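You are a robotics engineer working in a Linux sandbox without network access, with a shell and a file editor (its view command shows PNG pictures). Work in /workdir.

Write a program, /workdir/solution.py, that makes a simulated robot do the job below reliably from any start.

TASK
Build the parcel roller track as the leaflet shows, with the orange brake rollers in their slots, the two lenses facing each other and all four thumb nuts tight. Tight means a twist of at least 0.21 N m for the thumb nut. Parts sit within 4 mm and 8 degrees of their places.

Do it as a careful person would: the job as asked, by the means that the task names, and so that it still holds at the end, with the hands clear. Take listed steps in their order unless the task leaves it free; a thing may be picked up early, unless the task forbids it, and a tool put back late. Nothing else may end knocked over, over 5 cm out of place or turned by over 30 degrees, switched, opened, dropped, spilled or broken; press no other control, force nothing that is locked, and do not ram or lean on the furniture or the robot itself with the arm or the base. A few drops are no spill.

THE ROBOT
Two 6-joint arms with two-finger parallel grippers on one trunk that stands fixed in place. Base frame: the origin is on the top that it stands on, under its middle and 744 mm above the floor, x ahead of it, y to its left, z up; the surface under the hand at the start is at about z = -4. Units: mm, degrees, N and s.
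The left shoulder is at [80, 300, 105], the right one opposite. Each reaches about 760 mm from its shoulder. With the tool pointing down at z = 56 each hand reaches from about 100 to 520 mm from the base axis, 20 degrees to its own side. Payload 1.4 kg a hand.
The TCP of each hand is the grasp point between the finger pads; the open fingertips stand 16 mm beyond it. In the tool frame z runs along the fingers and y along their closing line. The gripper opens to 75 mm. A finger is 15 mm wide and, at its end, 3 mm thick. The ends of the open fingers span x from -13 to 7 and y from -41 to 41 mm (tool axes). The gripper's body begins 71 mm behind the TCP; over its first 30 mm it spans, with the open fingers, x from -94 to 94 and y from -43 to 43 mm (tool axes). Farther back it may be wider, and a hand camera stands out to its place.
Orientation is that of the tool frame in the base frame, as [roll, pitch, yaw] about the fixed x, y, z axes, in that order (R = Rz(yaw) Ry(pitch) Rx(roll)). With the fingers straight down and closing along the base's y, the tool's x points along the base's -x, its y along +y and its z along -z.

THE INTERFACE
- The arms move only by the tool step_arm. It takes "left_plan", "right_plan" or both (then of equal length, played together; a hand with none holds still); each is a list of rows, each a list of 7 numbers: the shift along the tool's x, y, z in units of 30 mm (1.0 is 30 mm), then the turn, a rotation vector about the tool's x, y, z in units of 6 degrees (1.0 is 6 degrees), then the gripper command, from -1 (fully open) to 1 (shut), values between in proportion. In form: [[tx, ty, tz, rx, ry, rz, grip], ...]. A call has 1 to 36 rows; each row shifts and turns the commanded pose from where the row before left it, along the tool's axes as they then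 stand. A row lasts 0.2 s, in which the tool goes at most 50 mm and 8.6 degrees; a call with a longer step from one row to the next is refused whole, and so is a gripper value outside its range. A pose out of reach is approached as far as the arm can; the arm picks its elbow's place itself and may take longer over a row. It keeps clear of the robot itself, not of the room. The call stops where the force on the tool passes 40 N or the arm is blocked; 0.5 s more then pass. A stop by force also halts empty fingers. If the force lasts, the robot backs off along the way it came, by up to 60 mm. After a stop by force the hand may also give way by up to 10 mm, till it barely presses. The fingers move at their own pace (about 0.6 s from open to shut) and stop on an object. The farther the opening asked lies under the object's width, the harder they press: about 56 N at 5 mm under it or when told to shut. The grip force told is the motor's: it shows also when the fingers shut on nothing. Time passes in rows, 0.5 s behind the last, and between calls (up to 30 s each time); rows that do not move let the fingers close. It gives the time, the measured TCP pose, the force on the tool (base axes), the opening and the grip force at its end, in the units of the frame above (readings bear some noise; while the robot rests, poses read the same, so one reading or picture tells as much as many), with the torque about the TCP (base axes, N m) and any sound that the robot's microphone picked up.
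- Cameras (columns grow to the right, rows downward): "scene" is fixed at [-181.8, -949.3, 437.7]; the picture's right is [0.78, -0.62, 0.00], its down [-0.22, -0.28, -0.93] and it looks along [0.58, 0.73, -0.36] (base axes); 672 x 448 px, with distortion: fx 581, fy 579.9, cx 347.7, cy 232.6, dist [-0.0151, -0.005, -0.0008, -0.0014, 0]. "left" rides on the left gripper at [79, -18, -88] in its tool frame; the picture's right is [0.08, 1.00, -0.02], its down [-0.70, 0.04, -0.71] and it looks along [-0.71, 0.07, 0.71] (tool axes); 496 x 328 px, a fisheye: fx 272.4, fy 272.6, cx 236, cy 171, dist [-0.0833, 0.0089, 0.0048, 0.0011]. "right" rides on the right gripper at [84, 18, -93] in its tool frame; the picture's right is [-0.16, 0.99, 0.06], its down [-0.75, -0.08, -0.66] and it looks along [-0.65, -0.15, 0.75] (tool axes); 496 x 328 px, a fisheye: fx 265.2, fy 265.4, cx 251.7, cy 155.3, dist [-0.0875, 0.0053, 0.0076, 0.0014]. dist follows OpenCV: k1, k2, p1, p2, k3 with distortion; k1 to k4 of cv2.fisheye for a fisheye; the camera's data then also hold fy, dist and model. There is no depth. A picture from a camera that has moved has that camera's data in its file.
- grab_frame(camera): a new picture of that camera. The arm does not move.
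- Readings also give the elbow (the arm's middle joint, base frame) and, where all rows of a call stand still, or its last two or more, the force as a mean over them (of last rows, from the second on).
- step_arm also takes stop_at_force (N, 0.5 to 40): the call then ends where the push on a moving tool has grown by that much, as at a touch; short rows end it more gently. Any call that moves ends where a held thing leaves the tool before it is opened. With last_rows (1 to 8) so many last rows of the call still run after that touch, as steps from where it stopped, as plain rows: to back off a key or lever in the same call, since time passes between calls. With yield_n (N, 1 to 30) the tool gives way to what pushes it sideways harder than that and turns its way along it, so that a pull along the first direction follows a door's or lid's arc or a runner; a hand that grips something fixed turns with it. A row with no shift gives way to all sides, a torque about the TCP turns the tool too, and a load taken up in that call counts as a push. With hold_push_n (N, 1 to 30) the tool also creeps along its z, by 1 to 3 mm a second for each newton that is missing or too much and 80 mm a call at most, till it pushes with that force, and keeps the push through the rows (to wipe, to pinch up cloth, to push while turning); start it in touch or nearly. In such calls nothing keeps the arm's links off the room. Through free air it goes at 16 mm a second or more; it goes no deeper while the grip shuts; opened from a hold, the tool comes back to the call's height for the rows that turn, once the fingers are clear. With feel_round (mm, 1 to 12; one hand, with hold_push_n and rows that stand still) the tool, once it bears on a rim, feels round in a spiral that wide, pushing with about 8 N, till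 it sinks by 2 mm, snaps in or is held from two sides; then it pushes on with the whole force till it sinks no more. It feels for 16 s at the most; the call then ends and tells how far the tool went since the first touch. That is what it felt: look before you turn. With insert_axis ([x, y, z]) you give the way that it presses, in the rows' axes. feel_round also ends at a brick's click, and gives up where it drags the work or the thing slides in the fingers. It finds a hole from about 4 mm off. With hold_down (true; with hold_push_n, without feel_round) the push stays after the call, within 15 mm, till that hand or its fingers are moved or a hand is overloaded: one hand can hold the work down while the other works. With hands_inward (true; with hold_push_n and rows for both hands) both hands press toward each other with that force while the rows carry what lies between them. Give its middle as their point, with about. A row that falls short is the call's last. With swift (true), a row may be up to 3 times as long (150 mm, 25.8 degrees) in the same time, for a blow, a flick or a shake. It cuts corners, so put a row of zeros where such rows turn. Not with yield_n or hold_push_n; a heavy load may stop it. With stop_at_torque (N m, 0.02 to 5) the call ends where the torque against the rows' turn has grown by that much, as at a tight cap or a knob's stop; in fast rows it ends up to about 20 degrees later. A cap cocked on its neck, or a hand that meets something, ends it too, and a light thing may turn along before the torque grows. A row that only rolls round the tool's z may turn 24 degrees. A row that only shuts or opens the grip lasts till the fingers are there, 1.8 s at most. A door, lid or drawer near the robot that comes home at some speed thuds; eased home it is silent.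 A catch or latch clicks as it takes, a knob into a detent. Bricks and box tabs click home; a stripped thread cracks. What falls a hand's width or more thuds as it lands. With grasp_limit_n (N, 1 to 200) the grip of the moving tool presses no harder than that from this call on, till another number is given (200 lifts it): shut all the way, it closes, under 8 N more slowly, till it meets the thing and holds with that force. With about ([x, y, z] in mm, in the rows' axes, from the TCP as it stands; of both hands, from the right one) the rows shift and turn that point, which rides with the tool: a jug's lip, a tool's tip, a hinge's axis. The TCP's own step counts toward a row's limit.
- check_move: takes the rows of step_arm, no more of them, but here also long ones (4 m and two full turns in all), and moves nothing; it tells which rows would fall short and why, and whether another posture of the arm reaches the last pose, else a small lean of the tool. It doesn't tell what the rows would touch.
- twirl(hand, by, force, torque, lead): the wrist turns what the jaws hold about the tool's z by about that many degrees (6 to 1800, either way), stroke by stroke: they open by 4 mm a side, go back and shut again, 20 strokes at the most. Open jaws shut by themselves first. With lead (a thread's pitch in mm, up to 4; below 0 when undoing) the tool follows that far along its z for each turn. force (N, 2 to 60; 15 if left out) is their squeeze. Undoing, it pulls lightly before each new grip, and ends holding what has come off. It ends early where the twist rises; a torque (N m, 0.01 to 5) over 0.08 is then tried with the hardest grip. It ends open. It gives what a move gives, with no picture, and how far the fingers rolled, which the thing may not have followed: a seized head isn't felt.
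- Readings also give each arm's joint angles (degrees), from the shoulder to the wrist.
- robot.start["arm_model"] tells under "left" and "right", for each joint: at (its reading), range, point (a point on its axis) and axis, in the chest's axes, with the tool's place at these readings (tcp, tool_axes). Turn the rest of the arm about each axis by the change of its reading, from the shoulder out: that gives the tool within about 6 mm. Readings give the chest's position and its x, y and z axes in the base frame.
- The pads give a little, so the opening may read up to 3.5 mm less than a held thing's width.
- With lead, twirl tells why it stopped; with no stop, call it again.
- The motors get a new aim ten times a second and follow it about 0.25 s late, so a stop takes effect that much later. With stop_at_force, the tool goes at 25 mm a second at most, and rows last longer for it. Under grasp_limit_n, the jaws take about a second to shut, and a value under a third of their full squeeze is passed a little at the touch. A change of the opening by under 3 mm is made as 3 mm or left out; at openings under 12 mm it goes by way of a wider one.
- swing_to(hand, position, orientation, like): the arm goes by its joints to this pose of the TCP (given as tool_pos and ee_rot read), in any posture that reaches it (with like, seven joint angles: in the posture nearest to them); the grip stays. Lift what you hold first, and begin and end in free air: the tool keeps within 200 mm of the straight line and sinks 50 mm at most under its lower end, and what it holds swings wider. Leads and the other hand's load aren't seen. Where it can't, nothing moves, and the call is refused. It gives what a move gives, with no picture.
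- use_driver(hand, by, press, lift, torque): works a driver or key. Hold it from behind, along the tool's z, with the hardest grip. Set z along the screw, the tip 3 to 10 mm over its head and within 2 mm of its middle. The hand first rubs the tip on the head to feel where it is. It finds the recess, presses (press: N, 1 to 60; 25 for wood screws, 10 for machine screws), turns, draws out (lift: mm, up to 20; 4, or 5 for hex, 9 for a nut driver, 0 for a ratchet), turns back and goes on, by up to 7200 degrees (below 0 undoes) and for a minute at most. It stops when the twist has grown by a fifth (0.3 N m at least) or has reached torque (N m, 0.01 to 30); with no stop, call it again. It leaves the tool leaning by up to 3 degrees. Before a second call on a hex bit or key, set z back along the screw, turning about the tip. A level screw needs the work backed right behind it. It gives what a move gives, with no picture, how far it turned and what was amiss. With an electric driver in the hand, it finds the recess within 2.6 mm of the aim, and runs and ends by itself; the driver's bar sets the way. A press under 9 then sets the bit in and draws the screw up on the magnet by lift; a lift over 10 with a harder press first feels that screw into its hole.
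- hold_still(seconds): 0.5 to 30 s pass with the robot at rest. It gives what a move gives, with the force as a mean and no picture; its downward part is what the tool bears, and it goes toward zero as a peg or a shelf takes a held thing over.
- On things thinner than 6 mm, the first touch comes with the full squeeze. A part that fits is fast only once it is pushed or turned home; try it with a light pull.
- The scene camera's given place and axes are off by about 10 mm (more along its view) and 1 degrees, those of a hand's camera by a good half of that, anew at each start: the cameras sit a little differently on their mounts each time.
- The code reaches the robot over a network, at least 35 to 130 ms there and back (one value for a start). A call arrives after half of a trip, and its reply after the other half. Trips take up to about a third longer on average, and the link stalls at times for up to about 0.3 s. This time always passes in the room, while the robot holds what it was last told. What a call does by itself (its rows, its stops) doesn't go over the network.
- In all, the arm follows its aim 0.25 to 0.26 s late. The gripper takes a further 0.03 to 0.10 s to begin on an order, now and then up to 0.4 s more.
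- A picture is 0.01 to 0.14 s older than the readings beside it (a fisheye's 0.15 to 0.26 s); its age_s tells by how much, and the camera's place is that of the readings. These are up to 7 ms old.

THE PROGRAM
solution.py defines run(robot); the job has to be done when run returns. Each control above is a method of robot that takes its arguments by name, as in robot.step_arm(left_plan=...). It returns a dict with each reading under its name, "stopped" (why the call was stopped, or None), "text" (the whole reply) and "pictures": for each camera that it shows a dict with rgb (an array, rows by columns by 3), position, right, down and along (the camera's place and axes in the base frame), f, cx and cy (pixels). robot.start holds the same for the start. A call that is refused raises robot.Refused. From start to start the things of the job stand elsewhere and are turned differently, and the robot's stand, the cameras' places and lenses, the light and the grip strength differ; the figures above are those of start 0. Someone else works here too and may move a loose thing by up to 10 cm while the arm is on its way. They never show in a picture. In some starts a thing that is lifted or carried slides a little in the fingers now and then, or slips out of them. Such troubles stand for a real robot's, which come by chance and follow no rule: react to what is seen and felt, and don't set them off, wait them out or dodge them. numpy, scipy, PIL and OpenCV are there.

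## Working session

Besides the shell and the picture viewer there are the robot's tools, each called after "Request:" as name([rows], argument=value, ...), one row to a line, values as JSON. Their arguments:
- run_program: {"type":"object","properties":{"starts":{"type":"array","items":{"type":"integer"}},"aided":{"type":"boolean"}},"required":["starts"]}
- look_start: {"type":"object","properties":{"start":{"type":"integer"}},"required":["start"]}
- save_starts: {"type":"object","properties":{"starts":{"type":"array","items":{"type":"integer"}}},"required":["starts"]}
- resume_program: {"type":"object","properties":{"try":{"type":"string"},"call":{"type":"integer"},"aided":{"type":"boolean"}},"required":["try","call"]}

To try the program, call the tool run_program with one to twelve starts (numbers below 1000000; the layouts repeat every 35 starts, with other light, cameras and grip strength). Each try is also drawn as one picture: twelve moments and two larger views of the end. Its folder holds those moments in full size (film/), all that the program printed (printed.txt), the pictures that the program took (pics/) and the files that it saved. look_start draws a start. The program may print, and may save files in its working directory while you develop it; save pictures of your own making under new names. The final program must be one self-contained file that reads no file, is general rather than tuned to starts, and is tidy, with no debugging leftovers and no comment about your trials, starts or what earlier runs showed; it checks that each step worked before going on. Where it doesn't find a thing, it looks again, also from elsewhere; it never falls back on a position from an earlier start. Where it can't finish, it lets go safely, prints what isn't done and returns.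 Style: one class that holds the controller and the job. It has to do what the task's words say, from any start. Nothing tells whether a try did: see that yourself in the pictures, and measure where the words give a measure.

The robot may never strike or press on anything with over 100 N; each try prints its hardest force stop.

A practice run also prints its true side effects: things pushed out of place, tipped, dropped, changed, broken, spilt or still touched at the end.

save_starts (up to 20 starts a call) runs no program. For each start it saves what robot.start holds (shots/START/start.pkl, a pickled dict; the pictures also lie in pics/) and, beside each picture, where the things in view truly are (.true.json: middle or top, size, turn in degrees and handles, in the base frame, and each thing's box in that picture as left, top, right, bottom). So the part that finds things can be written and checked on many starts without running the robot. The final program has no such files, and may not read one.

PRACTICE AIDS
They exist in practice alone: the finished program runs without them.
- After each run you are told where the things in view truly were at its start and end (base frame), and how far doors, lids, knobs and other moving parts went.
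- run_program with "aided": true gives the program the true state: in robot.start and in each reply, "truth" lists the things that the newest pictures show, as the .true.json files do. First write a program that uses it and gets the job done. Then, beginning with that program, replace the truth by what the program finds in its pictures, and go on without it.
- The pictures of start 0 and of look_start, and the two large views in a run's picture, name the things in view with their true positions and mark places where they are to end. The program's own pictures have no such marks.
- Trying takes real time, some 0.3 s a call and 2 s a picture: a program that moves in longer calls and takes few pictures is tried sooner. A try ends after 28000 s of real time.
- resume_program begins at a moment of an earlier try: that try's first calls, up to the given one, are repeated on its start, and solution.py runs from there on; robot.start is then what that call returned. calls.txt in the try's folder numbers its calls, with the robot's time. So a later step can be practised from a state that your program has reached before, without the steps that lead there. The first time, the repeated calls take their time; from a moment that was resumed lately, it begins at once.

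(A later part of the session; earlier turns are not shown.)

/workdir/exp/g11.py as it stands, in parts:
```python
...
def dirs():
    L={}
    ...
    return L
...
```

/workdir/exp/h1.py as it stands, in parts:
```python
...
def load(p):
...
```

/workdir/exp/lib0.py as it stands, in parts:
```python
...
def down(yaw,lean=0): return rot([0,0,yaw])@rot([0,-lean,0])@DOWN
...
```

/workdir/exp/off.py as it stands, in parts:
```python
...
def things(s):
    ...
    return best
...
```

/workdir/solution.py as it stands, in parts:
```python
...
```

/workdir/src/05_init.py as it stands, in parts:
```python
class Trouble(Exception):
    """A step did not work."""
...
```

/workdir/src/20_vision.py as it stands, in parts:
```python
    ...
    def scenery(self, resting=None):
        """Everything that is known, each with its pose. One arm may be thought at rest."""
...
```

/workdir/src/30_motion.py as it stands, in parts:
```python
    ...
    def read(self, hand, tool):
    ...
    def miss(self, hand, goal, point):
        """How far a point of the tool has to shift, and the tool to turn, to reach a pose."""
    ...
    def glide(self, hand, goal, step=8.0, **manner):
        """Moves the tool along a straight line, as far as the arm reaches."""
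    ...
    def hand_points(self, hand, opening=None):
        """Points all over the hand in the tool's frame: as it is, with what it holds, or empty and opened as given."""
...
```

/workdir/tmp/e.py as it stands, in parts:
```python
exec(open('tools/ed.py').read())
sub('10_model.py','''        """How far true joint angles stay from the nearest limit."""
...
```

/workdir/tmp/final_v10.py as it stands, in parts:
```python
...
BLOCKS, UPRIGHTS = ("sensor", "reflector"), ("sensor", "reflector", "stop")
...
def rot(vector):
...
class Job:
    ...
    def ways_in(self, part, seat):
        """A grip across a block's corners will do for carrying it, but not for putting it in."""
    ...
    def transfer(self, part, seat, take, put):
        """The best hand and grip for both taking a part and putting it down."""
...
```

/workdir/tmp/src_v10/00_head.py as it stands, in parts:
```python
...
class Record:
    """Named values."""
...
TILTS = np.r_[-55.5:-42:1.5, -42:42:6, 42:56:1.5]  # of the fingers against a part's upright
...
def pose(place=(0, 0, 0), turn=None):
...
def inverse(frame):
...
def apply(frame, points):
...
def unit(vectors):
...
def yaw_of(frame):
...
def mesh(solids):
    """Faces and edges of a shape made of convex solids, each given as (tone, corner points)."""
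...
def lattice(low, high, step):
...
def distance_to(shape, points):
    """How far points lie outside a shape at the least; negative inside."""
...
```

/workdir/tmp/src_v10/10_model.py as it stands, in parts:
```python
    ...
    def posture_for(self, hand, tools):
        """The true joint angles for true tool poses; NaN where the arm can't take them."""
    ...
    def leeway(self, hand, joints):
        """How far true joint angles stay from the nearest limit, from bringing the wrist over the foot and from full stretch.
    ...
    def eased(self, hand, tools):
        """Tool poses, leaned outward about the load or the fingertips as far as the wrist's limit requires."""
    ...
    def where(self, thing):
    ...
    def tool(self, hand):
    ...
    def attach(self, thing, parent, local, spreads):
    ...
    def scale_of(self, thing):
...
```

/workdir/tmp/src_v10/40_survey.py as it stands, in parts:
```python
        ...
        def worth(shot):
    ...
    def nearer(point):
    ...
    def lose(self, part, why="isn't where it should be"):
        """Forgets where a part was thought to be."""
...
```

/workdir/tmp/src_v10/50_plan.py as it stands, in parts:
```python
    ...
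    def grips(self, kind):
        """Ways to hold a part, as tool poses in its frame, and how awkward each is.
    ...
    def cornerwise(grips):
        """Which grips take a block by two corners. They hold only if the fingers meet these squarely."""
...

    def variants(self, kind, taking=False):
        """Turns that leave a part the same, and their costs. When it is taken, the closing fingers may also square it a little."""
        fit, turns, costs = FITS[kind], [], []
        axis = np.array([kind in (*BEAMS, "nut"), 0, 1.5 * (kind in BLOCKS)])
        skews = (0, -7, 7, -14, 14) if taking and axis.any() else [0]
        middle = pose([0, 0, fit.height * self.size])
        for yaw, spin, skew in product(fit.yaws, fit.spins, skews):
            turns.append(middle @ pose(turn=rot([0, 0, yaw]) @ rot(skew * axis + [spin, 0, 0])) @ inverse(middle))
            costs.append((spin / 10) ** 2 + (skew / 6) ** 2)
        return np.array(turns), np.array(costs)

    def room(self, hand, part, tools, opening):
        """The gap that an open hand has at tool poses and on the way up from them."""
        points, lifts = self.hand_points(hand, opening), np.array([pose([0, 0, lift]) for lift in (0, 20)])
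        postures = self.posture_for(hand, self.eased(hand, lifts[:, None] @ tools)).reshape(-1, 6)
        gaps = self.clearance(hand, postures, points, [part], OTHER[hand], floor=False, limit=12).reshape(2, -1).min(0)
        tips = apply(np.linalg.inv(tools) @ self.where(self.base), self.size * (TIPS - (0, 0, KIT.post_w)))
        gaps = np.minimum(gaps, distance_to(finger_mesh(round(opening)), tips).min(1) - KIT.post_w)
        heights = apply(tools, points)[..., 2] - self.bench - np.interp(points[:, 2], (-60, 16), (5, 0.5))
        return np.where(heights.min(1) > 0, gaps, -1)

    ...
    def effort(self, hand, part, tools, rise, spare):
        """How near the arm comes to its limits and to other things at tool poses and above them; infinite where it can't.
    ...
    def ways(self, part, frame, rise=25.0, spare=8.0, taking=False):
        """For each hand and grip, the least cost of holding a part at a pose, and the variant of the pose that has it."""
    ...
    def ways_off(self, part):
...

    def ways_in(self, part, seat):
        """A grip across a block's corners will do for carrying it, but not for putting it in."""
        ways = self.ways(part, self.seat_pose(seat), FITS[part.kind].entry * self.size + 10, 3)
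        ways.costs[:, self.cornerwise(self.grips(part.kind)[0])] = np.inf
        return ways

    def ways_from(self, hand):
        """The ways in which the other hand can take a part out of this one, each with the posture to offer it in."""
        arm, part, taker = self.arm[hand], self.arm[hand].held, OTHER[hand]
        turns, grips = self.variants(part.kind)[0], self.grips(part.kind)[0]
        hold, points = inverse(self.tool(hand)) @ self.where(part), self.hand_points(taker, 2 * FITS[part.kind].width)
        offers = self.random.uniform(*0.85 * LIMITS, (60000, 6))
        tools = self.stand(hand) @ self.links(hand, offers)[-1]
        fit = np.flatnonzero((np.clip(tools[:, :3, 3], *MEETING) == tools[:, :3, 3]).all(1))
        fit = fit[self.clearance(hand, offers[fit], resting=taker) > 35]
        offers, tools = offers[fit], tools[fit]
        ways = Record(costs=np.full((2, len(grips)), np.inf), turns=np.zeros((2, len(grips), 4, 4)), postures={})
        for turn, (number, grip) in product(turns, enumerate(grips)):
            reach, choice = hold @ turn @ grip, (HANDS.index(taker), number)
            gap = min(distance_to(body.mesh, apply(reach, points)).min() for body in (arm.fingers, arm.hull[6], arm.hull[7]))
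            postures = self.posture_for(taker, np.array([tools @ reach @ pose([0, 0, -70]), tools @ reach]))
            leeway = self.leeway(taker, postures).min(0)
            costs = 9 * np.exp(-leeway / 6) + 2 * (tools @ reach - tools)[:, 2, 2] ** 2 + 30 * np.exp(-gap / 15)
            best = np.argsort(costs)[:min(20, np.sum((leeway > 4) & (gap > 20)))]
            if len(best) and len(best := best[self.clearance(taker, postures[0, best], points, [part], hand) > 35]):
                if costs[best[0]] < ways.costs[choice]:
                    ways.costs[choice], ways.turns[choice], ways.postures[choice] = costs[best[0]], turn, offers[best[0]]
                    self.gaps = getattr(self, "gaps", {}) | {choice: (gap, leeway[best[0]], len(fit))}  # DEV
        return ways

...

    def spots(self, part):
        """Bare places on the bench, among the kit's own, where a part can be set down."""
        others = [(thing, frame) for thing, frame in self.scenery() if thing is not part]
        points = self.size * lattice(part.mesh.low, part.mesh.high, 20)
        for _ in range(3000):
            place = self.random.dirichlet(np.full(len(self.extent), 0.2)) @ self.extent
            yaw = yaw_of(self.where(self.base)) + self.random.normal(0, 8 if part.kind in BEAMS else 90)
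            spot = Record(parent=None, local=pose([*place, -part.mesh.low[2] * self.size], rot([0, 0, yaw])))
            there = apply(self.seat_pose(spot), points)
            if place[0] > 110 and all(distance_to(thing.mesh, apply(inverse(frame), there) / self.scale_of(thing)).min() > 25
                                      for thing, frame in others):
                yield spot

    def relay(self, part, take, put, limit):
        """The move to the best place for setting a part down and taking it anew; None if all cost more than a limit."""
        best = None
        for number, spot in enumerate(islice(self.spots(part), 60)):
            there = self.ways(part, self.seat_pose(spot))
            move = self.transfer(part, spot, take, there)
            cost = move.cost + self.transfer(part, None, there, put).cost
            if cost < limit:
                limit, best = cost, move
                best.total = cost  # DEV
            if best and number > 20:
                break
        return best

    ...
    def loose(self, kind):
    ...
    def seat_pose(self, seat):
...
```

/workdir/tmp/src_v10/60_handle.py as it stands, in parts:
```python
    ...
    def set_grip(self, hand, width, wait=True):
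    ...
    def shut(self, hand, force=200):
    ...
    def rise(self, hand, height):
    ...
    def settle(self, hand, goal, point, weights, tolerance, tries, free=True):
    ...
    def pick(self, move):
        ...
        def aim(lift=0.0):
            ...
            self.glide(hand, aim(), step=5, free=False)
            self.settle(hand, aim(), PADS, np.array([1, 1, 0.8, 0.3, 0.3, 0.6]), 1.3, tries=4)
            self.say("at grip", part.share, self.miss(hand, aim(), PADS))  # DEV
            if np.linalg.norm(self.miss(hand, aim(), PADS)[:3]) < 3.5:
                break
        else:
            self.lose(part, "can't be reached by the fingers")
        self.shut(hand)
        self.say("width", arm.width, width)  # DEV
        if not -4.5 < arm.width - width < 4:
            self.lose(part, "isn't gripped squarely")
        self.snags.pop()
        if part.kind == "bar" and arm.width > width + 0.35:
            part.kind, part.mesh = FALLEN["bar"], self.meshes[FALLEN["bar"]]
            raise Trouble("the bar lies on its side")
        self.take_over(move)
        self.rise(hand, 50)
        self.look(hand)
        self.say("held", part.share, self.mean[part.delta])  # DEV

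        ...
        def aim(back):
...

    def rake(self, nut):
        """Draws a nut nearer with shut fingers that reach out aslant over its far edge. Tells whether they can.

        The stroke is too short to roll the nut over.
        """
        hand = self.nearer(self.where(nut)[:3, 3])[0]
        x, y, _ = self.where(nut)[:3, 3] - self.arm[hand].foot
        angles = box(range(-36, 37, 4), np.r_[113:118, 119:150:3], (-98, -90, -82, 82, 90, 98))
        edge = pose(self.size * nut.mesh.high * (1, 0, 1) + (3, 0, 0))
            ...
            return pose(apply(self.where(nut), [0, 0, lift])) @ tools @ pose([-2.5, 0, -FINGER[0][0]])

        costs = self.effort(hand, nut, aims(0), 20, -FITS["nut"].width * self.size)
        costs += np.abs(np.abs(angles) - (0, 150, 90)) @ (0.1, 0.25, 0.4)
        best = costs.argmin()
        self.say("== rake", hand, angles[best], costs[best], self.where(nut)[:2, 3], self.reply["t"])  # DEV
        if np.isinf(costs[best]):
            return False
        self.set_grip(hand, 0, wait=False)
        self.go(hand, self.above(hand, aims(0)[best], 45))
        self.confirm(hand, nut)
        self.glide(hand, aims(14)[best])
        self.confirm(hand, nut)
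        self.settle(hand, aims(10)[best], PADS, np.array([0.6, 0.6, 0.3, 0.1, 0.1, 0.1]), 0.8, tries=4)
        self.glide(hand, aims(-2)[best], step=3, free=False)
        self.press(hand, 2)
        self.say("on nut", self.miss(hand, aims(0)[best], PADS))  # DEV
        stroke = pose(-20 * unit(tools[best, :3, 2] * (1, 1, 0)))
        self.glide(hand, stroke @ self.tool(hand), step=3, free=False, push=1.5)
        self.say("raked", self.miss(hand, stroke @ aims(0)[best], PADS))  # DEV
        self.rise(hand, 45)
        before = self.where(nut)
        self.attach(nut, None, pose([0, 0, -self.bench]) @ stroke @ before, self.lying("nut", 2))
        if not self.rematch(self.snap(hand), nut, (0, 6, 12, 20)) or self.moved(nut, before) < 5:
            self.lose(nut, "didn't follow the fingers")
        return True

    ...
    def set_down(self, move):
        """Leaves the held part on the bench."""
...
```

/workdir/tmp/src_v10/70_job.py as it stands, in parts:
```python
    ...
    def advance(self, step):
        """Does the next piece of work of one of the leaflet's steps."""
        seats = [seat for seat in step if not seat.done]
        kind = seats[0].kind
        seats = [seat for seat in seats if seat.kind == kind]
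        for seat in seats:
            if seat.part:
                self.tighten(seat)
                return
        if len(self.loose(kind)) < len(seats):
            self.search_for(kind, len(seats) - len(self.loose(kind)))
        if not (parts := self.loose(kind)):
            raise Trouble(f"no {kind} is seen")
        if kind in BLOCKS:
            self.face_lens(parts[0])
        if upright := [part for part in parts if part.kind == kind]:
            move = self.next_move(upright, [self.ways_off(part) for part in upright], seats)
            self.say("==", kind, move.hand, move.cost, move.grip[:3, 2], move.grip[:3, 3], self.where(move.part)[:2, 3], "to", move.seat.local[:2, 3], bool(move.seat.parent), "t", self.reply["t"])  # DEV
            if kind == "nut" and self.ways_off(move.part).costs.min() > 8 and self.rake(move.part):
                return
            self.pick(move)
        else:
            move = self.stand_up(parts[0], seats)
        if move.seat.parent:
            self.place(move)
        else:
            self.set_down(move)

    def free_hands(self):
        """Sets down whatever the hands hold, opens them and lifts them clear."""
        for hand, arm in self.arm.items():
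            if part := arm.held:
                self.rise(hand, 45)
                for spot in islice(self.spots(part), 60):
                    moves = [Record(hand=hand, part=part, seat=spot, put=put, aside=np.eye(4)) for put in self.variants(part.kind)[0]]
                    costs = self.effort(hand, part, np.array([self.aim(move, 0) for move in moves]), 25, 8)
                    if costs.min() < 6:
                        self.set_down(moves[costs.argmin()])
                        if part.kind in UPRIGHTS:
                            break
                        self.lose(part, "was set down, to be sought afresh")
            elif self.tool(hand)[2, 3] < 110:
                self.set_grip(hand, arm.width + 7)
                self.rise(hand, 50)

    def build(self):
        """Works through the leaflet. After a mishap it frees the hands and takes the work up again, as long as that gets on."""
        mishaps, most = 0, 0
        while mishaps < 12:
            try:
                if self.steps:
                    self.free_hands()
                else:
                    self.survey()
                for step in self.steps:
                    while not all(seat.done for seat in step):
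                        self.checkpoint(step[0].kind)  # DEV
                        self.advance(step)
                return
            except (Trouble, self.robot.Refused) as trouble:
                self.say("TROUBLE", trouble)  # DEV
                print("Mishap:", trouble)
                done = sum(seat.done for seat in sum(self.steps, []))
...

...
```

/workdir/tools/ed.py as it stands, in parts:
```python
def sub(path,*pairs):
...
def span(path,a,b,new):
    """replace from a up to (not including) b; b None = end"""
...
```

```bash
cd /workdir; awk '$1>=711 && $1<=751 || $1>=890 && $1<=945' runs/035_start140/say.txt | cut -c1-150; cat > exp/r52.py <<'E'
exec(open('exp/h1.py').read().split("def one")[0])
j=load('runs/035_start140/cp_0711_nut.pkl');j.snags=[]
nut=min(j.loose('nut'),key=lambda p:j.where(p)[1,3]);F=j.where(nut);print(F[:3,3],j.size)
for th,fr in j.scenery():
    if th in j.furniture or th.kind=='stop': print(th.kind,distance_to(th.mesh,apply(inverse(fr),F[:3,3][None]+[0,0,10])).round())
t=time.time()
for dx in (20,0,-20,-40):
    print(dx,[round(float(j.ways(nut,pose([dx,dy,0])@F,taking=True).costs.min()),1) for dy in (-40,-20,0,20,40)])
print(time.time()-t)
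E
OMP_NUM_THREADS=1 python3 exp/r52.py
```

```text
711 == nut right 4.14 [ 0.5   0.   -0.87] [-4.5   0.   18.21] [ 543.46 -620.78] to [156.  69.] True t 1292.5
726 at grip 0.97 [-2.19  2.33 -5.73  1.44  1.04  0.15]
733 at grip 0.79 [-1.78 -0.   -5.63  0.81  0.26  0.05]
740 at grip 0.83 [-1.72  1.17 -5.63  0.76  0.89 -0.19]
740 TROUBLE the nut can't be reached by the fingers
751 find nut [0.45 0.06]
751 == nut left 4.27 [ 0.5   0.   -0.87] [-4.5   0.   18.21] [634.4  436.76] to [-156.   69.] True t 1371.4
890 == nut right 8.17 [ 0.5   0.   -0.87] [-4.5  0.  18.2] [ 544.   -619.32] to [156.  69.] True t 1712.7
902 at grip None [-1.46  0.87 -5.35  0.32  1.17 -0.21]
910 at grip None [-4.87  1.27 -5.67  0.67  2.06  0.09]
918 at grip None [-2.93  2.23 -5.95  1.03  2.04  0.4 ]
918 TROUBLE the nut can't be reached by the fingers
929 find nut [0.41 0.13]
929 == nut right 9.57 [-0.59  0.   -0.81] [ 5.29  0.   17.69] [ 542.96 -621.56] to [156.  69.] True t 1785.2
942 at grip 0.79 [ 0.82  0.34 -0.79 -1.06  2.14 -0.51]
943 width 23.8 26.03
945 held 0.62 [ 1.78 -0.14  0.12 -0.09  0.12  0.03]
[ 543.46 -620.78   -2.57] 0.9467787100532368
stop [35.]
arm [724.]
arm [288.]
arm [102.]
wood [831.]
wood [332.]
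wood [277.]
wood [222.]
wood [938.]
wood [167.]
wood [776.]
wood [885.]
wood [44.]
wood [184.]
20 [inf, inf, inf, 2.7, 2.9]
0 [inf, inf, inf, inf, 6.9]
-20 [0.8, 2.6, inf, inf, 5.5]
-40 [0.5, 2.2, inf, inf, inf]
10.366156339645386
```

```bash
cd /workdir; cat > exp/r53.py <<'E'
exec(open('exp/h1.py').read().split("def one")[0])
j=load('runs/035_start140/cp_0711_nut.pkl');j.snags=[]
nut=min(j.loose('nut'),key=lambda p:j.where(p)[1,3]);F=j.where(nut)
(turns,extra),(grips,awk)=j.variants('nut',True),j.grips('nut')
tools=F@turns[:,None]@grips;h='right'
q=j.posture_for(h,tools);lee=j.leeway(h,q);raised=j.eased(h,pose([0,0,25])@tools);able=(lee>1.5)&(j.leeway(h,j.posture_for(h,raised))>1)
op=FITS['nut'].width*j.size+8
g=j.room(h,nut,tools[able],op);idx=np.argwhere(able);print(able.sum())
pts=j.hand_points(h,op)
for k in np.argsort(-np.where(g==-1,-99,g))[:10]:
    a,b=idx[k];T=tools[a,b];P=apply(T,pts)
    d={th.kind+str(i):(j.scale_of(th)*distance_to(th.mesh,apply(inverse(fr),P)/j.scale_of(th))) for i,(th,fr) in enumerate(j.scenery()) if th is not nut and th.parent!=h}
    print(a//5*15,(0,-7,7,-14,14)[a%5],TILTS[b],round(lee[a,b],1),round(g[k],1),[(n,round(v.min()),pts[v.argmin()].round().tolist()) for n,v in d.items() if v.min()<12])
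print((g==-1).sum(), sorted(set((TILTS[b]) for (a,b),x in zip(idx,g) if x==-1)))
st=j.loose('stop')[0];print(j.where(st).round(2))
E
OMP_NUM_THREADS=1 python3 exp/r53.py
```

```text
521
315 0 -30.0 22.5 -1.7 [('stop15', 10, [8.0, 17.0, -68.0])]
300 0 -30.0 12.6 -2.4 [('stop15', 2, [8.0, -17.0, -68.0])]
345 0 -30.0 18.8 -2.9 [('stop15', 2, [69.0, 7.0, -101.0])]
330 0 -30.0 23.9 -3.6 [('stop15', -1, [8.0, 17.0, -68.0])]
345 -14 -45.0 60.4 -1.0 [('stop15', -4, [8.0, 17.0, -48.0]), ('wood31', 11, [69.0, 7.0, -101.0])]
345 -14 -43.5 58.2 -1.0 [('stop15', -4, [8.0, 17.0, -48.0])]
345 -14 -42.0 55.9 -1.0 [('stop15', -4, [8.0, 17.0, -48.0]), ('wood31', 12, [89.0, 11.0, -85.0])]
345 -14 -36.0 45.8 -1.0 [('stop15', -2, [8.0, 17.0, -48.0]), ('wood31', 9, [89.0, 11.0, -85.0])]
345 -14 -30.0 33.3 -1.0 [('stop15', -1, [8.0, 17.0, -56.0])]
345 -14 -24.0 11.2 -1.0 [('stop15', 1, [8.0, 17.0, -68.0])]
517 [np.float64(-55.5), np.float64(-54.0), np.float64(-52.5), np.float64(-51.0), np.float64(-49.5), np.float64(-48.0), np.float64(-46.5), np.float64(-45.0), np.float64(-43.5), np.float64(-42.0), np.float64(-36.0), np.float64(-30.0), np.float64(-24.0), np.float64(6.0), np.float64(12.0), np.float64(18.0), np.float64(24.0), np.float64(30.0), np.float64(36.0), np.float64(42.0), np.float64(43.5), np.float64(45.0), np.float64(46.5), np.float64(48.0), np.float64(49.5), np.float64(51.0), np.float64(52.5), np.float64(54.0), np.float64(55.5)]
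[[   1.     -0.07    0.    466.8 ]
 [   0.07    1.      0.   -587.31]
 [   0.      0.      1.      4.16]
 [   0.      0.      0.      1.  ]]
```

```bash
cd /workdir; cat >> exp/r53.py <<'E'
H=(apply(tools[able],pts)[...,2]-j.bench-np.interp(pts[:,2],(-60,16),(5,0.5)))
print(j.bench,F[2,3])
for k,(a,b) in enumerate(idx):
    if a%5==0 and TILTS[b] in (-36,-30,24,30,36,42): print(a//5*15,TILTS[b],H[k].min().round(1),pts[H[k].argmin()].round(1),g[k].round(1))
E
OMP_NUM_THREADS=1 python3 exp/r53.py | tail -32
```

```text
521
315 0 -30.0 22.5 -1.7 [('stop15', 10, [8.0, 17.0, -68.0])]
300 0 -30.0 12.6 -2.4 [('stop15', 2, [8.0, -17.0, -68.0])]
345 0 -30.0 18.8 -2.9 [('stop15', 2, [69.0, 7.0, -101.0])]
330 0 -30.0 23.9 -3.6 [('stop15', -1, [8.0, 17.0, -68.0])]
345 -14 -45.0 60.4 -1.0 [('stop15', -4, [8.0, 17.0, -48.0]), ('wood31', 11, [69.0, 7.0, -101.0])]
345 -14 -43.5 58.2 -1.0 [('stop15', -4, [8.0, 17.0, -48.0])]
345 -14 -42.0 55.9 -1.0 [('stop15', -4, [8.0, 17.0, -48.0]), ('wood31', 12, [89.0, 11.0, -85.0])]
345 -14 -36.0 45.8 -1.0 [('stop15', -2, [8.0, 17.0, -48.0]), ('wood31', 9, [89.0, 11.0, -85.0])]
345 -14 -30.0 33.3 -1.0 [('stop15', -1, [8.0, 17.0, -56.0])]
345 -14 -24.0 11.2 -1.0 [('stop15', 1, [8.0, 17.0, -68.0])]
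517 [np.float64(-55.5), np.float64(-54.0), np.float64(-52.5), np.float64(-51.0), np.float64(-49.5), np.float64(-48.0), np.float64(-46.5), np.float64(-45.0), np.float64(-43.5), np.float64(-42.0), np.float64(-36.0), np.float64(-30.0), np.float64(-24.0), np.float64(6.0), np.float64(12.0), np.float64(18.0), np.float64(24.0), np.float64(30.0), np.float64(36.0), np.float64(42.0), np.float64(43.5), np.float64(45.0), np.float64(46.5), np.float64(48.0), np.float64(49.5), np.float64(51.0), np.float64(52.5), np.float64(54.0), np.float64(55.5)]
[[   1.     -0.07    0.    466.8 ]
 [   0.07    1.      0.   -587.31]
 [   0.      0.      1.      4.16]
 [   0.      0.      0.      1.  ]]
-2.572068873137346 -2.572068873137346
0 -36.0 -0.2 [  7.5 -17.   16. ] -1.0
210 42.0 -6.3 [-90. -19. -56.] -1.0
285 -36.0 -0.2 [  7.5 -17.   16. ] -1.0
300 -36.0 -0.2 [  7.5 -17.   16. ] -1.0
300 -30.0 0.1 [  7.5 -17.   16. ] -2.4
315 -36.0 -0.2 [  7.5 -17.   16. ] -1.0
315 -30.0 0.1 [  7.5 -17.   16. ] -1.7
330 -36.0 -0.2 [  7.5 -17.   16. ] -1.0
330 -30.0 0.1 [  7.5 -17.   16. ] -3.6
345 -36.0 -0.2 [  7.5 -17.   16. ] -1.0
345 -30.0 0.1 [  7.5 -17.   16. ] -2.9
```

```bash
cd /workdir; sed -n '/^def kit_solids/,/^def finger_sections/p' src/00_head.py | grep -n -i -A3 "nut" | head; sed -n '/def eased/,/^$/p;/def leeway/,/^$/p' src/10_model.py; cat > exp/r54.py <<'E'
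exec(open('exp/h1.py').read().split("def one")[0])
j=load('runs/035_start140/cp_0711_nut.pkl');j.snags=[]
nut=min(j.loose('nut'),key=lambda p:j.where(p)[1,3]);F=j.where(nut)
for size in (0.92,0.96,1.0,1.04,1.08):
    j.mean[0]=size;out=[]
    for lift in (0,1.5,3):
        w=j.ways(nut,pose([0,0,lift])@F,taking=True);c=w.costs+j.grips('nut')[1];k=np.unravel_index(c.argmin(),c.shape)
        out.append(f'{w.costs.min():.1f} {c.min():.1f} t{TILTS[k[1]]} skew{np.degrees(np.arccos(w.turns[k][2,2])):.0f}')
    print(size,out)
E
OMP_NUM_THREADS=1 python3 exp/r54.py
```

```text
39:            "nut": [("dark", can(13.65, (4, 16), sides=24)), ("hole", can(4.15, (16, 16 + skin), sides=12)),
40-                    ("shank", can(7.5, (0, 4), sides=12))],
41-            "stop": [("dark", box((-50, 50), (-4, 4), (0, 75)))],
42-            "sensor": block("yellow", "hole"), "reflector": block("red", "white")}
    def leeway(self, hand, joints):
        """How far true joint angles stay from the nearest limit, from bringing the wrist over the foot and from full stretch.

    def eased(self, hand, tools):
        """Tool poses, leaned outward about the load or the fingertips as far as the wrist's limit requires."""
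        arm, shape, tools = self.arm[hand], tools.shape, tools.reshape(-1, 4, 4).copy()
        point = arm.held.local[:3, 3] if arm.held else np.array([0, 0, FINGER[0][0]])
        pivots, most = apply(tools, [point])[:, 0], LIMITS[1, 3] + min(self.mean[arm.offsets][3], 0) - 1.5
        for _ in range(5):
            joints = np.nan_to_num(self.joints_for(hand, inverse(self.stand(hand)) @ tools))
            swing, lean = np.radians(joints[:, 0]), 0.7 * np.clip(joints[:, [3]] - most, 0, 7)
            turns = Rotation.from_rotvec(lean * np.column_stack([np.sin(swing), -np.cos(swing), 0 * swing]), degrees=True)
            tools[:, :3, :3] = turns.as_matrix() @ tools[:, :3, :3]
            tools[:, :3, 3] = pivots - tools[:, :3, :3] @ point
        return tools.reshape(shape)

0.92 ['inf inf t-55.5 skew0', '5.8 7.7 t-30.0 skew0', '4.8 6.7 t-30.0 skew0']
0.96 ['inf inf t-55.5 skew0', '8.7 11.4 t36.0 skew7', '6.7 9.4 t36.0 skew7']
1.0 ['inf inf t-55.5 skew0', '8.1 10.8 t36.0 skew7', '7.0 9.7 t36.0 skew7']
1.04 ['inf inf t-55.5 skew0', '7.6 10.3 t36.0 skew7', '7.3 10.0 t36.0 skew7']
1.08 ['inf inf t-55.5 skew0', '7.6 10.3 t36.0 skew7', '7.6 10.3 t36.0 skew7']
```

```bash
cd /workdir; cp tmp/final_v10.py solution.py; cat > exp/b52.py <<'E'
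exec(open('exp/g11.py').read().split("def one(a)")[0])
def one(a):
    k,d=a;out=[]
    cps=sorted(glob.glob(d+'/cp_*_reflector.pkl'))
    if not cps: return f'{k} -'
    j=load(cps[0]);j.snags=[]
    for kind in BLOCKS[::-1]:
        seats=[s for s in j.steps[-1] if s.kind==kind];p=j.loose(kind)
        if not p: continue
        p=p[0]
        # take the lens side from a later checkpoint
        line=[l for l in open(d+'/say.txt') if f'== {kind}' in l]
        res=[]
        for side in range(4):
            F=j.where(p)@pose(turn=rot([0,0,90*side]))
            m=j.transfer(p,seats[0],j.ways(p,F,taking=True),j.ways_in(p,seats[0]))
            t=TILTS[m.choice[1]%len(TILTS)];res.append(f'{m.cost:.0f}/{t:.0f}/{m.choice[1]//len(TILTS)*45}' if m.cost<16 else '-')
        out.append(kind[0]+' '+' '.join(res))
    return f'{k} '+' | '.join(out)
if __name__=='__main__': print('\n'.join(par(one,sorted(dirs().items()))))
E
time OMP_NUM_THREADS=1 python3 exp/b52.py; awk '$1>=1415' runs/037_start157/say.txt | head -30 | cut -c1-130
```

```text
0 r - 9/12/90 2/-18/90 6/-30/90 | s 3/0/270 2/-12/270 11/12/270 4/6/270
1 r - - 6/24/270 2/-24/90 | s - 4/6/270 - 4/6/270
2 r - - 4/-36/90 13/-54/90 | s 2/-6/270 2/-12/270 2/-12/270 -
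3 r 3/-12/90 3/0/270 3/-12/90 3/-12/90 | s 3/-12/270 2/-12/270 2/-12/270 4/6/90
4 r 6/0/270 2/-12/90 2/-12/90 2/-12/90 | s 1/-12/90 3/6/270 10/30/90 2/-12/270
5 r 5/-12/90 - 3/-18/90 3/-18/90 | s 7/6/270 5/0/270 - -
6 r 9/36/270 7/44/270 - 12/12/90 | s 6/36/90 3/-24/270 9/12/270 -
7 r 4/12/90 4/-18/270 3/12/270 2/-18/90 | s 7/0/90 3/-6/270 3/-6/270 5/6/270
8 r 2/0/270 2/0/270 2/0/270 2/-12/90 | s 3/-30/270 - - 11/44/90
9 r 2/-12/90 3/12/270 2/6/270 4/12/90 | s - - - -
10 r 2/-6/90 5/18/270 2/-12/90 2/-12/90 | s 10/-30/90 4/-6/270 - 12/-12/270
11 r 5/-6/90 - 2/-12/90 2/-12/90 | s 2/-12/270 2/-12/270 4/6/270 12/12/270
12 r 2/-12/90 9/12/270 3/0/90 2/-12/90 | s 2/-18/270 3/-24/270 - 4/6/270
13 r 2/-6/270 2/-6/270 2/-6/270 3/-6/90 | s 3/0/90 - 3/6/90 4/0/90
14 r 6/12/90 4/-18/270 4/12/270 3/-18/90 | s 2/-12/270 1/0/90 1/-6/90 1/0/90
15 r 2/-12/270 2/-12/270 2/-12/270 10/-12/90 | s 2/-12/270 2/-12/270 5/0/270 13/6/270
16 r - - - - | s 3/0/270 3/-6/270 3/0/270 -
17 r - 13/-30/270 5/44/270 3/-30/90 | s - - - -
18 r 4/-24/270 2/-12/270 4/6/270 - | s 1/0/90 13/12/270 1/0/90 1/0/90
19 r 2/-12/90 3/6/270 2/-12/90 2/-12/90 | s 5/-12/270 9/-18/270 - 9/0/270
20 r 2/-12/90 2/-6/270 2/-6/270 2/-12/90 | s 2/0/90 4/-12/270 2/0/90 2/-6/90
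21 r 4/-24/270 13/-30/270 3/-24/90 9/-36/90 | s 8/12/270 2/-6/270 6/12/90 2/0/90
22 r - - 13/-56/90 - | s 7/-36/90 3/-6/270 4/18/90 2/6/90
23 r - - - - | s 2/-6/90 2/-12/270 2/-6/90 2/-6/90
24 r 4/6/270 2/-12/90 3/-12/90 3/-6/90 | s 2/-12/270 2/-12/270 5/6/270 -
25 r 4/12/270 3/-18/90 3/-6/90 3/0/90 | s 5/-36/270 - - -
26 r - - 4/-30/90 6/36/270 | s 3/-6/270 3/-12/270 3/-18/270 -
27 r 4/12/270 2/-18/270 4/-18/270 2/-18/90 | s 12/24/270 - 9/24/90 -
28 r 2/-12/270 3/-12/270 2/-18/90 3/-18/90 | s 2/0/90 2/-12/270 2/0/90 2/-6/90
29 r - 8/6/90 2/-18/90 2/-18/90 | s 2/-12/270 2/-12/270 2/-12/270 -
30 r 1/0/270 1/-6/270 1/0/270 2/-6/90 | s 3/12/90 - 3/-24/90 2/-18/90
31 r 2/0/270 2/0/270 2/0/270 3/-12/90 | s 2/-6/90 3/-18/270 3/-18/270 2/-6/90
32 r 12/45/270 13/24/270 - 11/12/90 | s 5/0/270 4/12/270 3/-12/270 13/0/270
33 r 3/-12/90 3/18/270 2/0/270 9/12/90 | s 2/-18/270 2/-12/270 4/6/270 13/-6/90
34 r - 4/0/90 3/-18/90 3/-18/90 | s - 5/0/270 5/12/270 7/-6/270
1415 lens 1 0.97 [ 0.    2.55 -3.09  0.  ]
1415 == sensor left 15.52 [-0.   -0.67 -0.74] [ 0.    4.68 44.  ] [109.21 405.09] to [-185.  -69.] True t 2802.7
1420 EXTRA step_arm {'left hand out of reach, approached as far as the arm can': "row 5 (row 5: the arm would meet the robot's bod
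1424 EXTRA step_arm {'left hand out of reach, approached as far as the arm can': "row 2 (row 2: the arm would meet the robot's bod
1426 EXTRA step_arm {'left hand out of reach, approached as far as the arm can': "row 1 (row 1: the arm would meet the robot's bod
1428 EXTRA step_arm {'left hand out of reach, approached as far as the arm can': "row 1 (row 1: the arm would meet the robot's bod
1430 EXTRA step_arm {'left hand out of reach, approached as far as the arm can': "row 1 (row 1: the arm would meet the robot's bod
1432 EXTRA step_arm {'left hand out of reach, approached as far as the arm can': "row 1 (row 1: the arm would meet the robot's bod
1433 at grip 0.94 [  0.68  -0.91 -34.49  -0.87  -0.88  -0.55]
1436 EXTRA step_arm {'left hand out of reach, approached as far as the arm can': "row 2 (row 2: the arm would meet the robot's bod
1438 EXTRA step_arm {'left hand out of reach, approached as far as the arm can': "row 1 (row 1: the arm would meet the robot's bod
1440 EXTRA step_arm {'left hand out of reach, approached as far as the arm can': "row 1 (row 1: the arm would meet the robot's bod
1442 EXTRA step_arm {'left hand out of reach, approached as far as the arm can': "row 1 (row 1: the arm would meet the robot's bod
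1444 EXTRA step_arm {'left hand out of reach, approached as far as the arm can': "row 1 (row 1: the arm would meet the robot's bod
1445 at grip 0.84 [  1.75  -2.04 -32.98  -1.02  -1.09  -0.72]
1446 EXTRA step_arm {'left hand out of reach, approached as far as the arm can': "row 1 (row 1: the arm would meet the robot's bod
1450 EXTRA step_arm {'left hand out of reach, approached as far as the arm can': "row 1 (row 1: the arm would meet the robot's bod
1452 EXTRA step_arm {'left hand out of reach, approached as far as the arm can': "row 1 (row 1: the arm would meet the robot's bod
1454 EXTRA step_arm {'left hand out of reach, approached as far as the arm can': "row 1 (row 1: the arm would meet the robot's bod
1456 EXTRA step_arm {'left hand out of reach, approached as far as the arm can': "row 1 (row 1: the arm would meet the robot's bod
1458 EXTRA step_arm {'left hand out of reach, approached as far as the arm can': "row 1 (row 1: the arm would meet the robot's bod
1459 at grip 0.81 [ -0.24   0.37 -32.3   -0.91  -0.51   1.02]
1459 TROUBLE the sensor can't be reached by the fingers
1471 find sensor [0.53]
1474 lens 1 0.8 [ 0.    6.87 -1.49  0.  ]
1474 == sensor left 0.8 [ 0.  0. -1.] [-0.   0.  45.8] [109.07 405.4 ] to [379.43 395.62] False t 2875.9
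1478 EXTRA step_arm {'left hand out of reach, approached as far as the arm can': "row 6 (row 6: the arm would meet the robot's bod
1481 EXTRA step_arm {'left hand out of reach, approached as far as the arm can': "row 1 (row 1: the arm would meet the robot's bod
1483 EXTRA step_arm {'left hand out of reach, approached as far as the arm can': "row 1 (row 1: the arm would meet the robot's bod
1485 EXTRA step_arm {'left hand out of reach, approached as far as the arm can': "row 1 (row 1: the arm would meet the robot's bod
real	1m30.239s
user	2m49.158s
sys	0m1.707s
```

```bash
cd /workdir; cat > tmp/e1.py <<'E'
exec(open('tools/ed.py').read())
H,P,J='src/60_handle.py','src/50_plan.py','src/70_job.py'
sub(H,'''        self.say("width", arm.width, width)  # DEV
        if not -4.5 < arm.width - width < 4:
''','''        self.say("width", arm.width, width)  # DEV
        if part.kind in ROLLERS and arm.width > width + 0.5:  # a fingertip has caught a rib of the rack as well
            self.set_grip(hand, width + 14)
            self.settle(hand, aim(3), PADS, np.array([0.6, 0.6, 1, 0.3, 0.3, 0.3]), 1.0, tries=4)
            self.shut(hand)
            self.say("RIB", arm.width, self.miss(hand, aim(), PADS))  # DEV
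        if not -4.5 < arm.width - width < (0.5 if part.kind in ROLLERS else 4):
''')
span(H,'    def rake(self, nut):','        self.set_grip(hand, 0, wait=False)','''    def rake(self, nut, worth):
        """Draws a nut nearer with shut fingers that reach out aslant over its far edge. Tells whether they could.

        They do so only toward a place where taking it costs less than a given worth. The stroke is too short to roll it over.
        """
        hand = self.nearer(self.where(nut)[:3, 3])[0]
        x, y, _ = self.where(nut)[:3, 3] - self.arm[hand].foot
        angles = box(range(-60, 61, 4), np.r_[113:118, 119:150:3], (-98, -90, -82, 82, 90, 98))
        edge = pose(self.size * nut.mesh.high * (1, 0, 1) + (3, 0, 0))
        tools = np.array([pose(turn=rot([0, 0, np.degrees(np.arctan2(y, x)) + yaw])) @ edge
                          @ pose(turn=rot([0, pitch, 0]) @ rot([0, 0, roll])) for yaw, pitch, roll in angles])

        def aims(lift):
            return pose(apply(self.where(nut), [0, 0, lift])) @ tools @ pose([-2.5, 0, -FINGER[0][0]])

        costs = self.effort(hand, nut, aims(0), 20, -FITS["nut"].width * self.size)
        costs += np.abs(np.abs(angles) - (0, 150, 90)) @ (0.1, 0.25, 0.4)
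        while np.isfinite(costs[best := costs.argmin()]):
            stroke = pose(-20 * unit(tools[best, :3, 2] * (1, 1, 0)))
            if self.eases(nut, stroke, worth):
                break
            costs[angles[:, 0] == angles[best, 0]] = np.inf
        else:
            return False
        self.say("== rake", hand, angles[best], costs[best], self.where(nut)[:2, 3], self.reply["t"])  # DEV
''')
sub(H,'''        stroke = pose(-20 * unit(tools[best, :3, 2] * (1, 1, 0)))
        self.glide(hand, stroke''','''        self.glide(hand, stroke''')
span(P,'    def variants(self','    def room(','''    def variants(self, kind, taking=False):
        """Turns that leave a part the same, and their costs.

        When it is taken, the closing fingers may also square it a little, and may meet a nut higher up.
        """
        fit, turns, costs = FITS[kind], [], []
        axis = np.array([kind in (*BEAMS, "nut"), 0, 1.5 * (kind in BLOCKS)])
        skews = (0, -7, 7, -14, 14) if taking and axis.any() else [0]
        middle = pose([0, 0, fit.height * self.size])
        for yaw, spin, skew, lift in product(fit.yaws, fit.spins, skews, (0, 2.5) if taking and kind == "nut" else [0]):
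            turns.append(middle @ pose([0, 0, lift], rot([0, 0, yaw]) @ rot(skew * axis + [spin, 0, 0])) @ inverse(middle))
            costs.append((spin / 10) ** 2 + (skew / 6) ** 2 + lift / 2)
        return np.array(turns), np.array(costs)

''')
span(P,'    def ways_in(self','    def ways_from(','''    def ways_in(self, part, seat):
        """A grip across a block's corners won't do for putting it in, and one that leans far over hides the seat from the camera."""
        ways, grips = self.ways(part, self.seat_pose(seat), FITS[part.kind].entry * self.size + 10, 3), self.grips(part.kind)[0]
        leans = np.degrees(np.arccos(-grips[:, 2, 2]))
        ways.costs += np.where(self.cornerwise(grips), np.inf, (np.maximum(leans - 30, 0) / 4) ** 2)
        return ways

''')
span(P,'    def spots(self','    def relay(','''    def bare(self, part, frame, margin):
        """Whether a part at a pose would stay a margin away from all other things."""
        points = apply(frame, self.size * lattice(part.mesh.low, part.mesh.high, 20))
        return all(distance_to(thing.mesh, apply(inverse(place), points) / self.scale_of(thing)).min() > margin
                   for thing, place in self.scenery() if thing is not part)

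    def eases(self, part, stroke, worth):
        """Whether sliding a part by a few strokes meets nothing and leads to where taking it costs less than a given worth."""
        frame = self.where(part)
        for _ in range(8):
            if not self.bare(part, frame := stroke @ frame, 5):
                break
            if self.ways(part, frame, taking=True).costs.min() < worth:
                return True
        return False

    def spots(self, part):
        """Bare places on the bench, among the kit's own, where a part can be set down."""
        for _ in range(3000):
            place = self.random.dirichlet(np.full(len(self.extent), 0.2)) @ self.extent
            yaw = yaw_of(self.where(self.base)) + self.random.normal(0, 8 if part.kind in BEAMS else 90)
            spot = Record(parent=None, local=pose([*place, -part.mesh.low[2] * self.size], rot([0, 0, yaw])))
            if place[0] > 110 and self.bare(part, self.seat_pose(spot), 25):
                yield spot

''')
sub(J,'''            if kind == "nut" and self.ways_off(move.part).costs.min() > 8 and self.rake(move.part):
''','''            if kind == "nut" and (cost := self.ways_off(move.part).costs.min()) > 8 and self.rake(move.part, min(cost - 2, 12)):
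''')
span(J,'    def free_hands(self','    def build(','''    def unload(self, hand):
        """Sets down what a hand holds at the handiest of many bare places. What may have rolled or tipped is sought afresh."""
        part = self.arm[hand].held
        moves = [Record(hand=hand, part=part, seat=spot, put=put, aside=np.eye(4))
                 for spot, put in product(islice(self.spots(part), 120), self.variants(part.kind)[0])]
        costs = self.effort(hand, part, np.array([self.aim(move, 0) for move in moves]), 25, 8) if moves else []
        if not np.isfinite(costs).any():
            raise Trouble(f"there is no place to set the {part.kind} down")
        self.set_down(moves[costs.argmin()])
        if part.kind not in UPRIGHTS:
            self.lose(part, "was set down, to be sought afresh")

    def free_hands(self):
        """Sets down whatever the hands hold, opens them and lifts them clear."""
        for hand, arm in self.arm.items():
            if arm.held:
                self.rise(hand, np.clip(160 - self.tool(hand)[2, 3], 0, 45))
                self.unload(hand)
            elif self.tool(hand)[2, 3] < 110:
                self.set_grip(hand, arm.width + 7)
                self.rise(hand, 50)

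''')
E
python3 tmp/e1.py; sed -n '/def scenery/,/^$/p;/def where/,/^$/p' src/*.py; cat > exp/r55.py <<'E'
exec(open('exp/g11.py').read().split("def one(a)")[0])
class Stop(Exception): pass
def one(a):
    k,d=a;out=[]
    cps=sorted(glob.glob(d+'/cp_*_nut.pkl'))
    if not cps: return ''
    j=load(cps[0]);j.snags=[]
    def stop(*a,**k): raise Stop
    j.set_grip=stop;said=[];j.say=lambda *a:said.append(a)
    for nut in j.loose('nut'):
        tr=[];t=time.time();p0=j.where(nut)[:2,3]
        for n in range(10):
            c=j.ways_off(nut).costs.min();tr.append(f'{c:.0f}')
            if c<=8: break
            try: j.rake(nut,min(c-2,12));tr.append('no');break
            except Stop:
                yaw=said[-1][2][0];h=said[-1][1];v=(j.where(nut)[:3,3]-j.arm[h].foot)*(1,1,0);tr.append(f'({yaw:.0f} {said[-1][3]:.0f})')
                j.attach(nut,None,pose([0,0,-j.bench])@pose(-18*rot([0,0,yaw])@unit(v))@j.where(nut),np.zeros(6))
        if len(tr)>1: out.append(f'{k} {p0.round()} {" ".join(tr)} {time.time()-t:.0f}s')
    return '\n'.join(out)
if __name__=='__main__': print('\n'.join(x for x in par(one,sorted(dirs().items())) if x))
E
time OMP_NUM_THREADS=1 python3 exp/r55.py
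```

```text
    def where(self, thing):
        return self.frame(thing)[0]

    def scenery(self, resting=None):
        """Everything that is known, each with its pose. One arm may be thought at rest."""
        things = [(part, self.where(part)) for part in self.parts]
        things += [(thing, pose([0, 0, self.bench])) for thing in self.furniture]
        for hand, arm in self.arm.items():
            posture = REST[hand] if hand == resting else self.posture(hand)
            frames = [*self.stand(hand) @ np.array(self.links(hand, posture)), pose(arm.foot)]
            things += [(arm.fingers, frames[6])] + [(body, frames[min(link, 6)]) for link, body in arm.hull.items()]
        return things

0 [ 544. -620.] 9 (40 7) 7 12s
10 [ 785. -147.] inf (32 14) inf (28 13) inf (12 10) inf (12 8) inf (8 6) 2 7s
14 [745. 353.] inf (0 6) 2 1s
15 [ 95. 185.] 8 no 6s
27 [ 126. -252.] 30 no 6s
real	2m28.346s
user	4m40.556s
sys	0m9.027s
```

```bash
cd /workdir; cat > tmp/e2.py <<'E'
exec(open('tools/ed.py').read())
H,P,J='src/60_handle.py','src/50_plan.py','src/70_job.py'
sub(J,'np.clip(160 - self.tool(hand)[2, 3], 0, 45)','45')
sub(J,'''            if kind == "nut" and (cost := self.ways_off(move.part).costs.min()) > 8 and self.rake(move.part, min(cost - 2, 12)):
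''','''            if kind == "nut" and self.rake(move.part):
''')
sub(H,'''    def rake(self, nut, worth):
        """Draws a nut nearer with shut fingers that reach out aslant over its far edge. Tells whether they could.

        They do so only toward a place where taking it costs less than a given worth. The stroke is too short to roll it over.
        """
''','''    def rake(self, nut):
        """Draws a nut that is hard to take toward a handier place, if there is one. Tells whether it did.

        The shut fingers reach out aslant over its far edge. Their stroke is too short to roll it over.
        """
        if (now := self.taking_cost(nut, self.where(nut))) < 7.5:
            return False
''','self.eases(nut, stroke, worth)','self.eases(nut, stroke, min(now - 2, 13))')
sub(P,'''    def eases(self, part, stroke, worth):
        """Whether sliding a part by a few strokes meets nothing and leads to where taking it costs less than a given worth."""
''','''    def taking_cost(self, part, frame):
        return (self.ways(part, frame, taking=True).costs + self.grips(part.kind)[1]).min()

    def eases(self, part, stroke, limit):
        """Whether sliding a part by a few strokes meets nothing and leads to where taking it costs less than a limit."""
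''','self.ways(part, frame, taking=True).costs.min() < worth','self.taking_cost(part, frame) < limit')
E
python3 tmp/e2.py; sed -i 's/c=j.ways_off(nut).costs.min()/c=j.taking_cost(nut,j.where(nut))/; s/if c<=8: break/if c<7.5: break/; s/j.rake(nut,min(c-2,12))/j.rake(nut)/' exp/r55.py; time OMP_NUM_THREADS=1 python3 exp/r55.py
```

```text
0 [ 544. -620.] 11 (24 3) 9 (56 12) 8 (44 6) 6 16s
10 [ 785. -147.] inf (32 14) inf (28 13) inf (12 10) inf (12 8) inf (8 6) 6 8s
14 [745. 353.] inf (0 6) 7 1s
15 [ 95. 185.] 9 no 11s
27 [ 126. -252.] 31 no 10s
real	2m35.532s
user	4m54.650s
sys	0m9.399s
```

```bash
cd /workdir; python3 - <<'E'
exec(open('tools/ed.py').read())
sub('src/60_handle.py','min(now - 2, 13)','min(now - 3, 13)')
sub('src/50_plan.py','frame := stroke @ frame, 5)','frame := stroke @ frame, 8)')
E
python3 build.py full; python3 -m pyflakes solution.py 2>/dev/null | head; rm -rf tmp/src_v11; cp -r src tmp/src_v11; df -h /workdir | tail -1
```

```text
/dev/vda        252G   12G   70G  15% /
```

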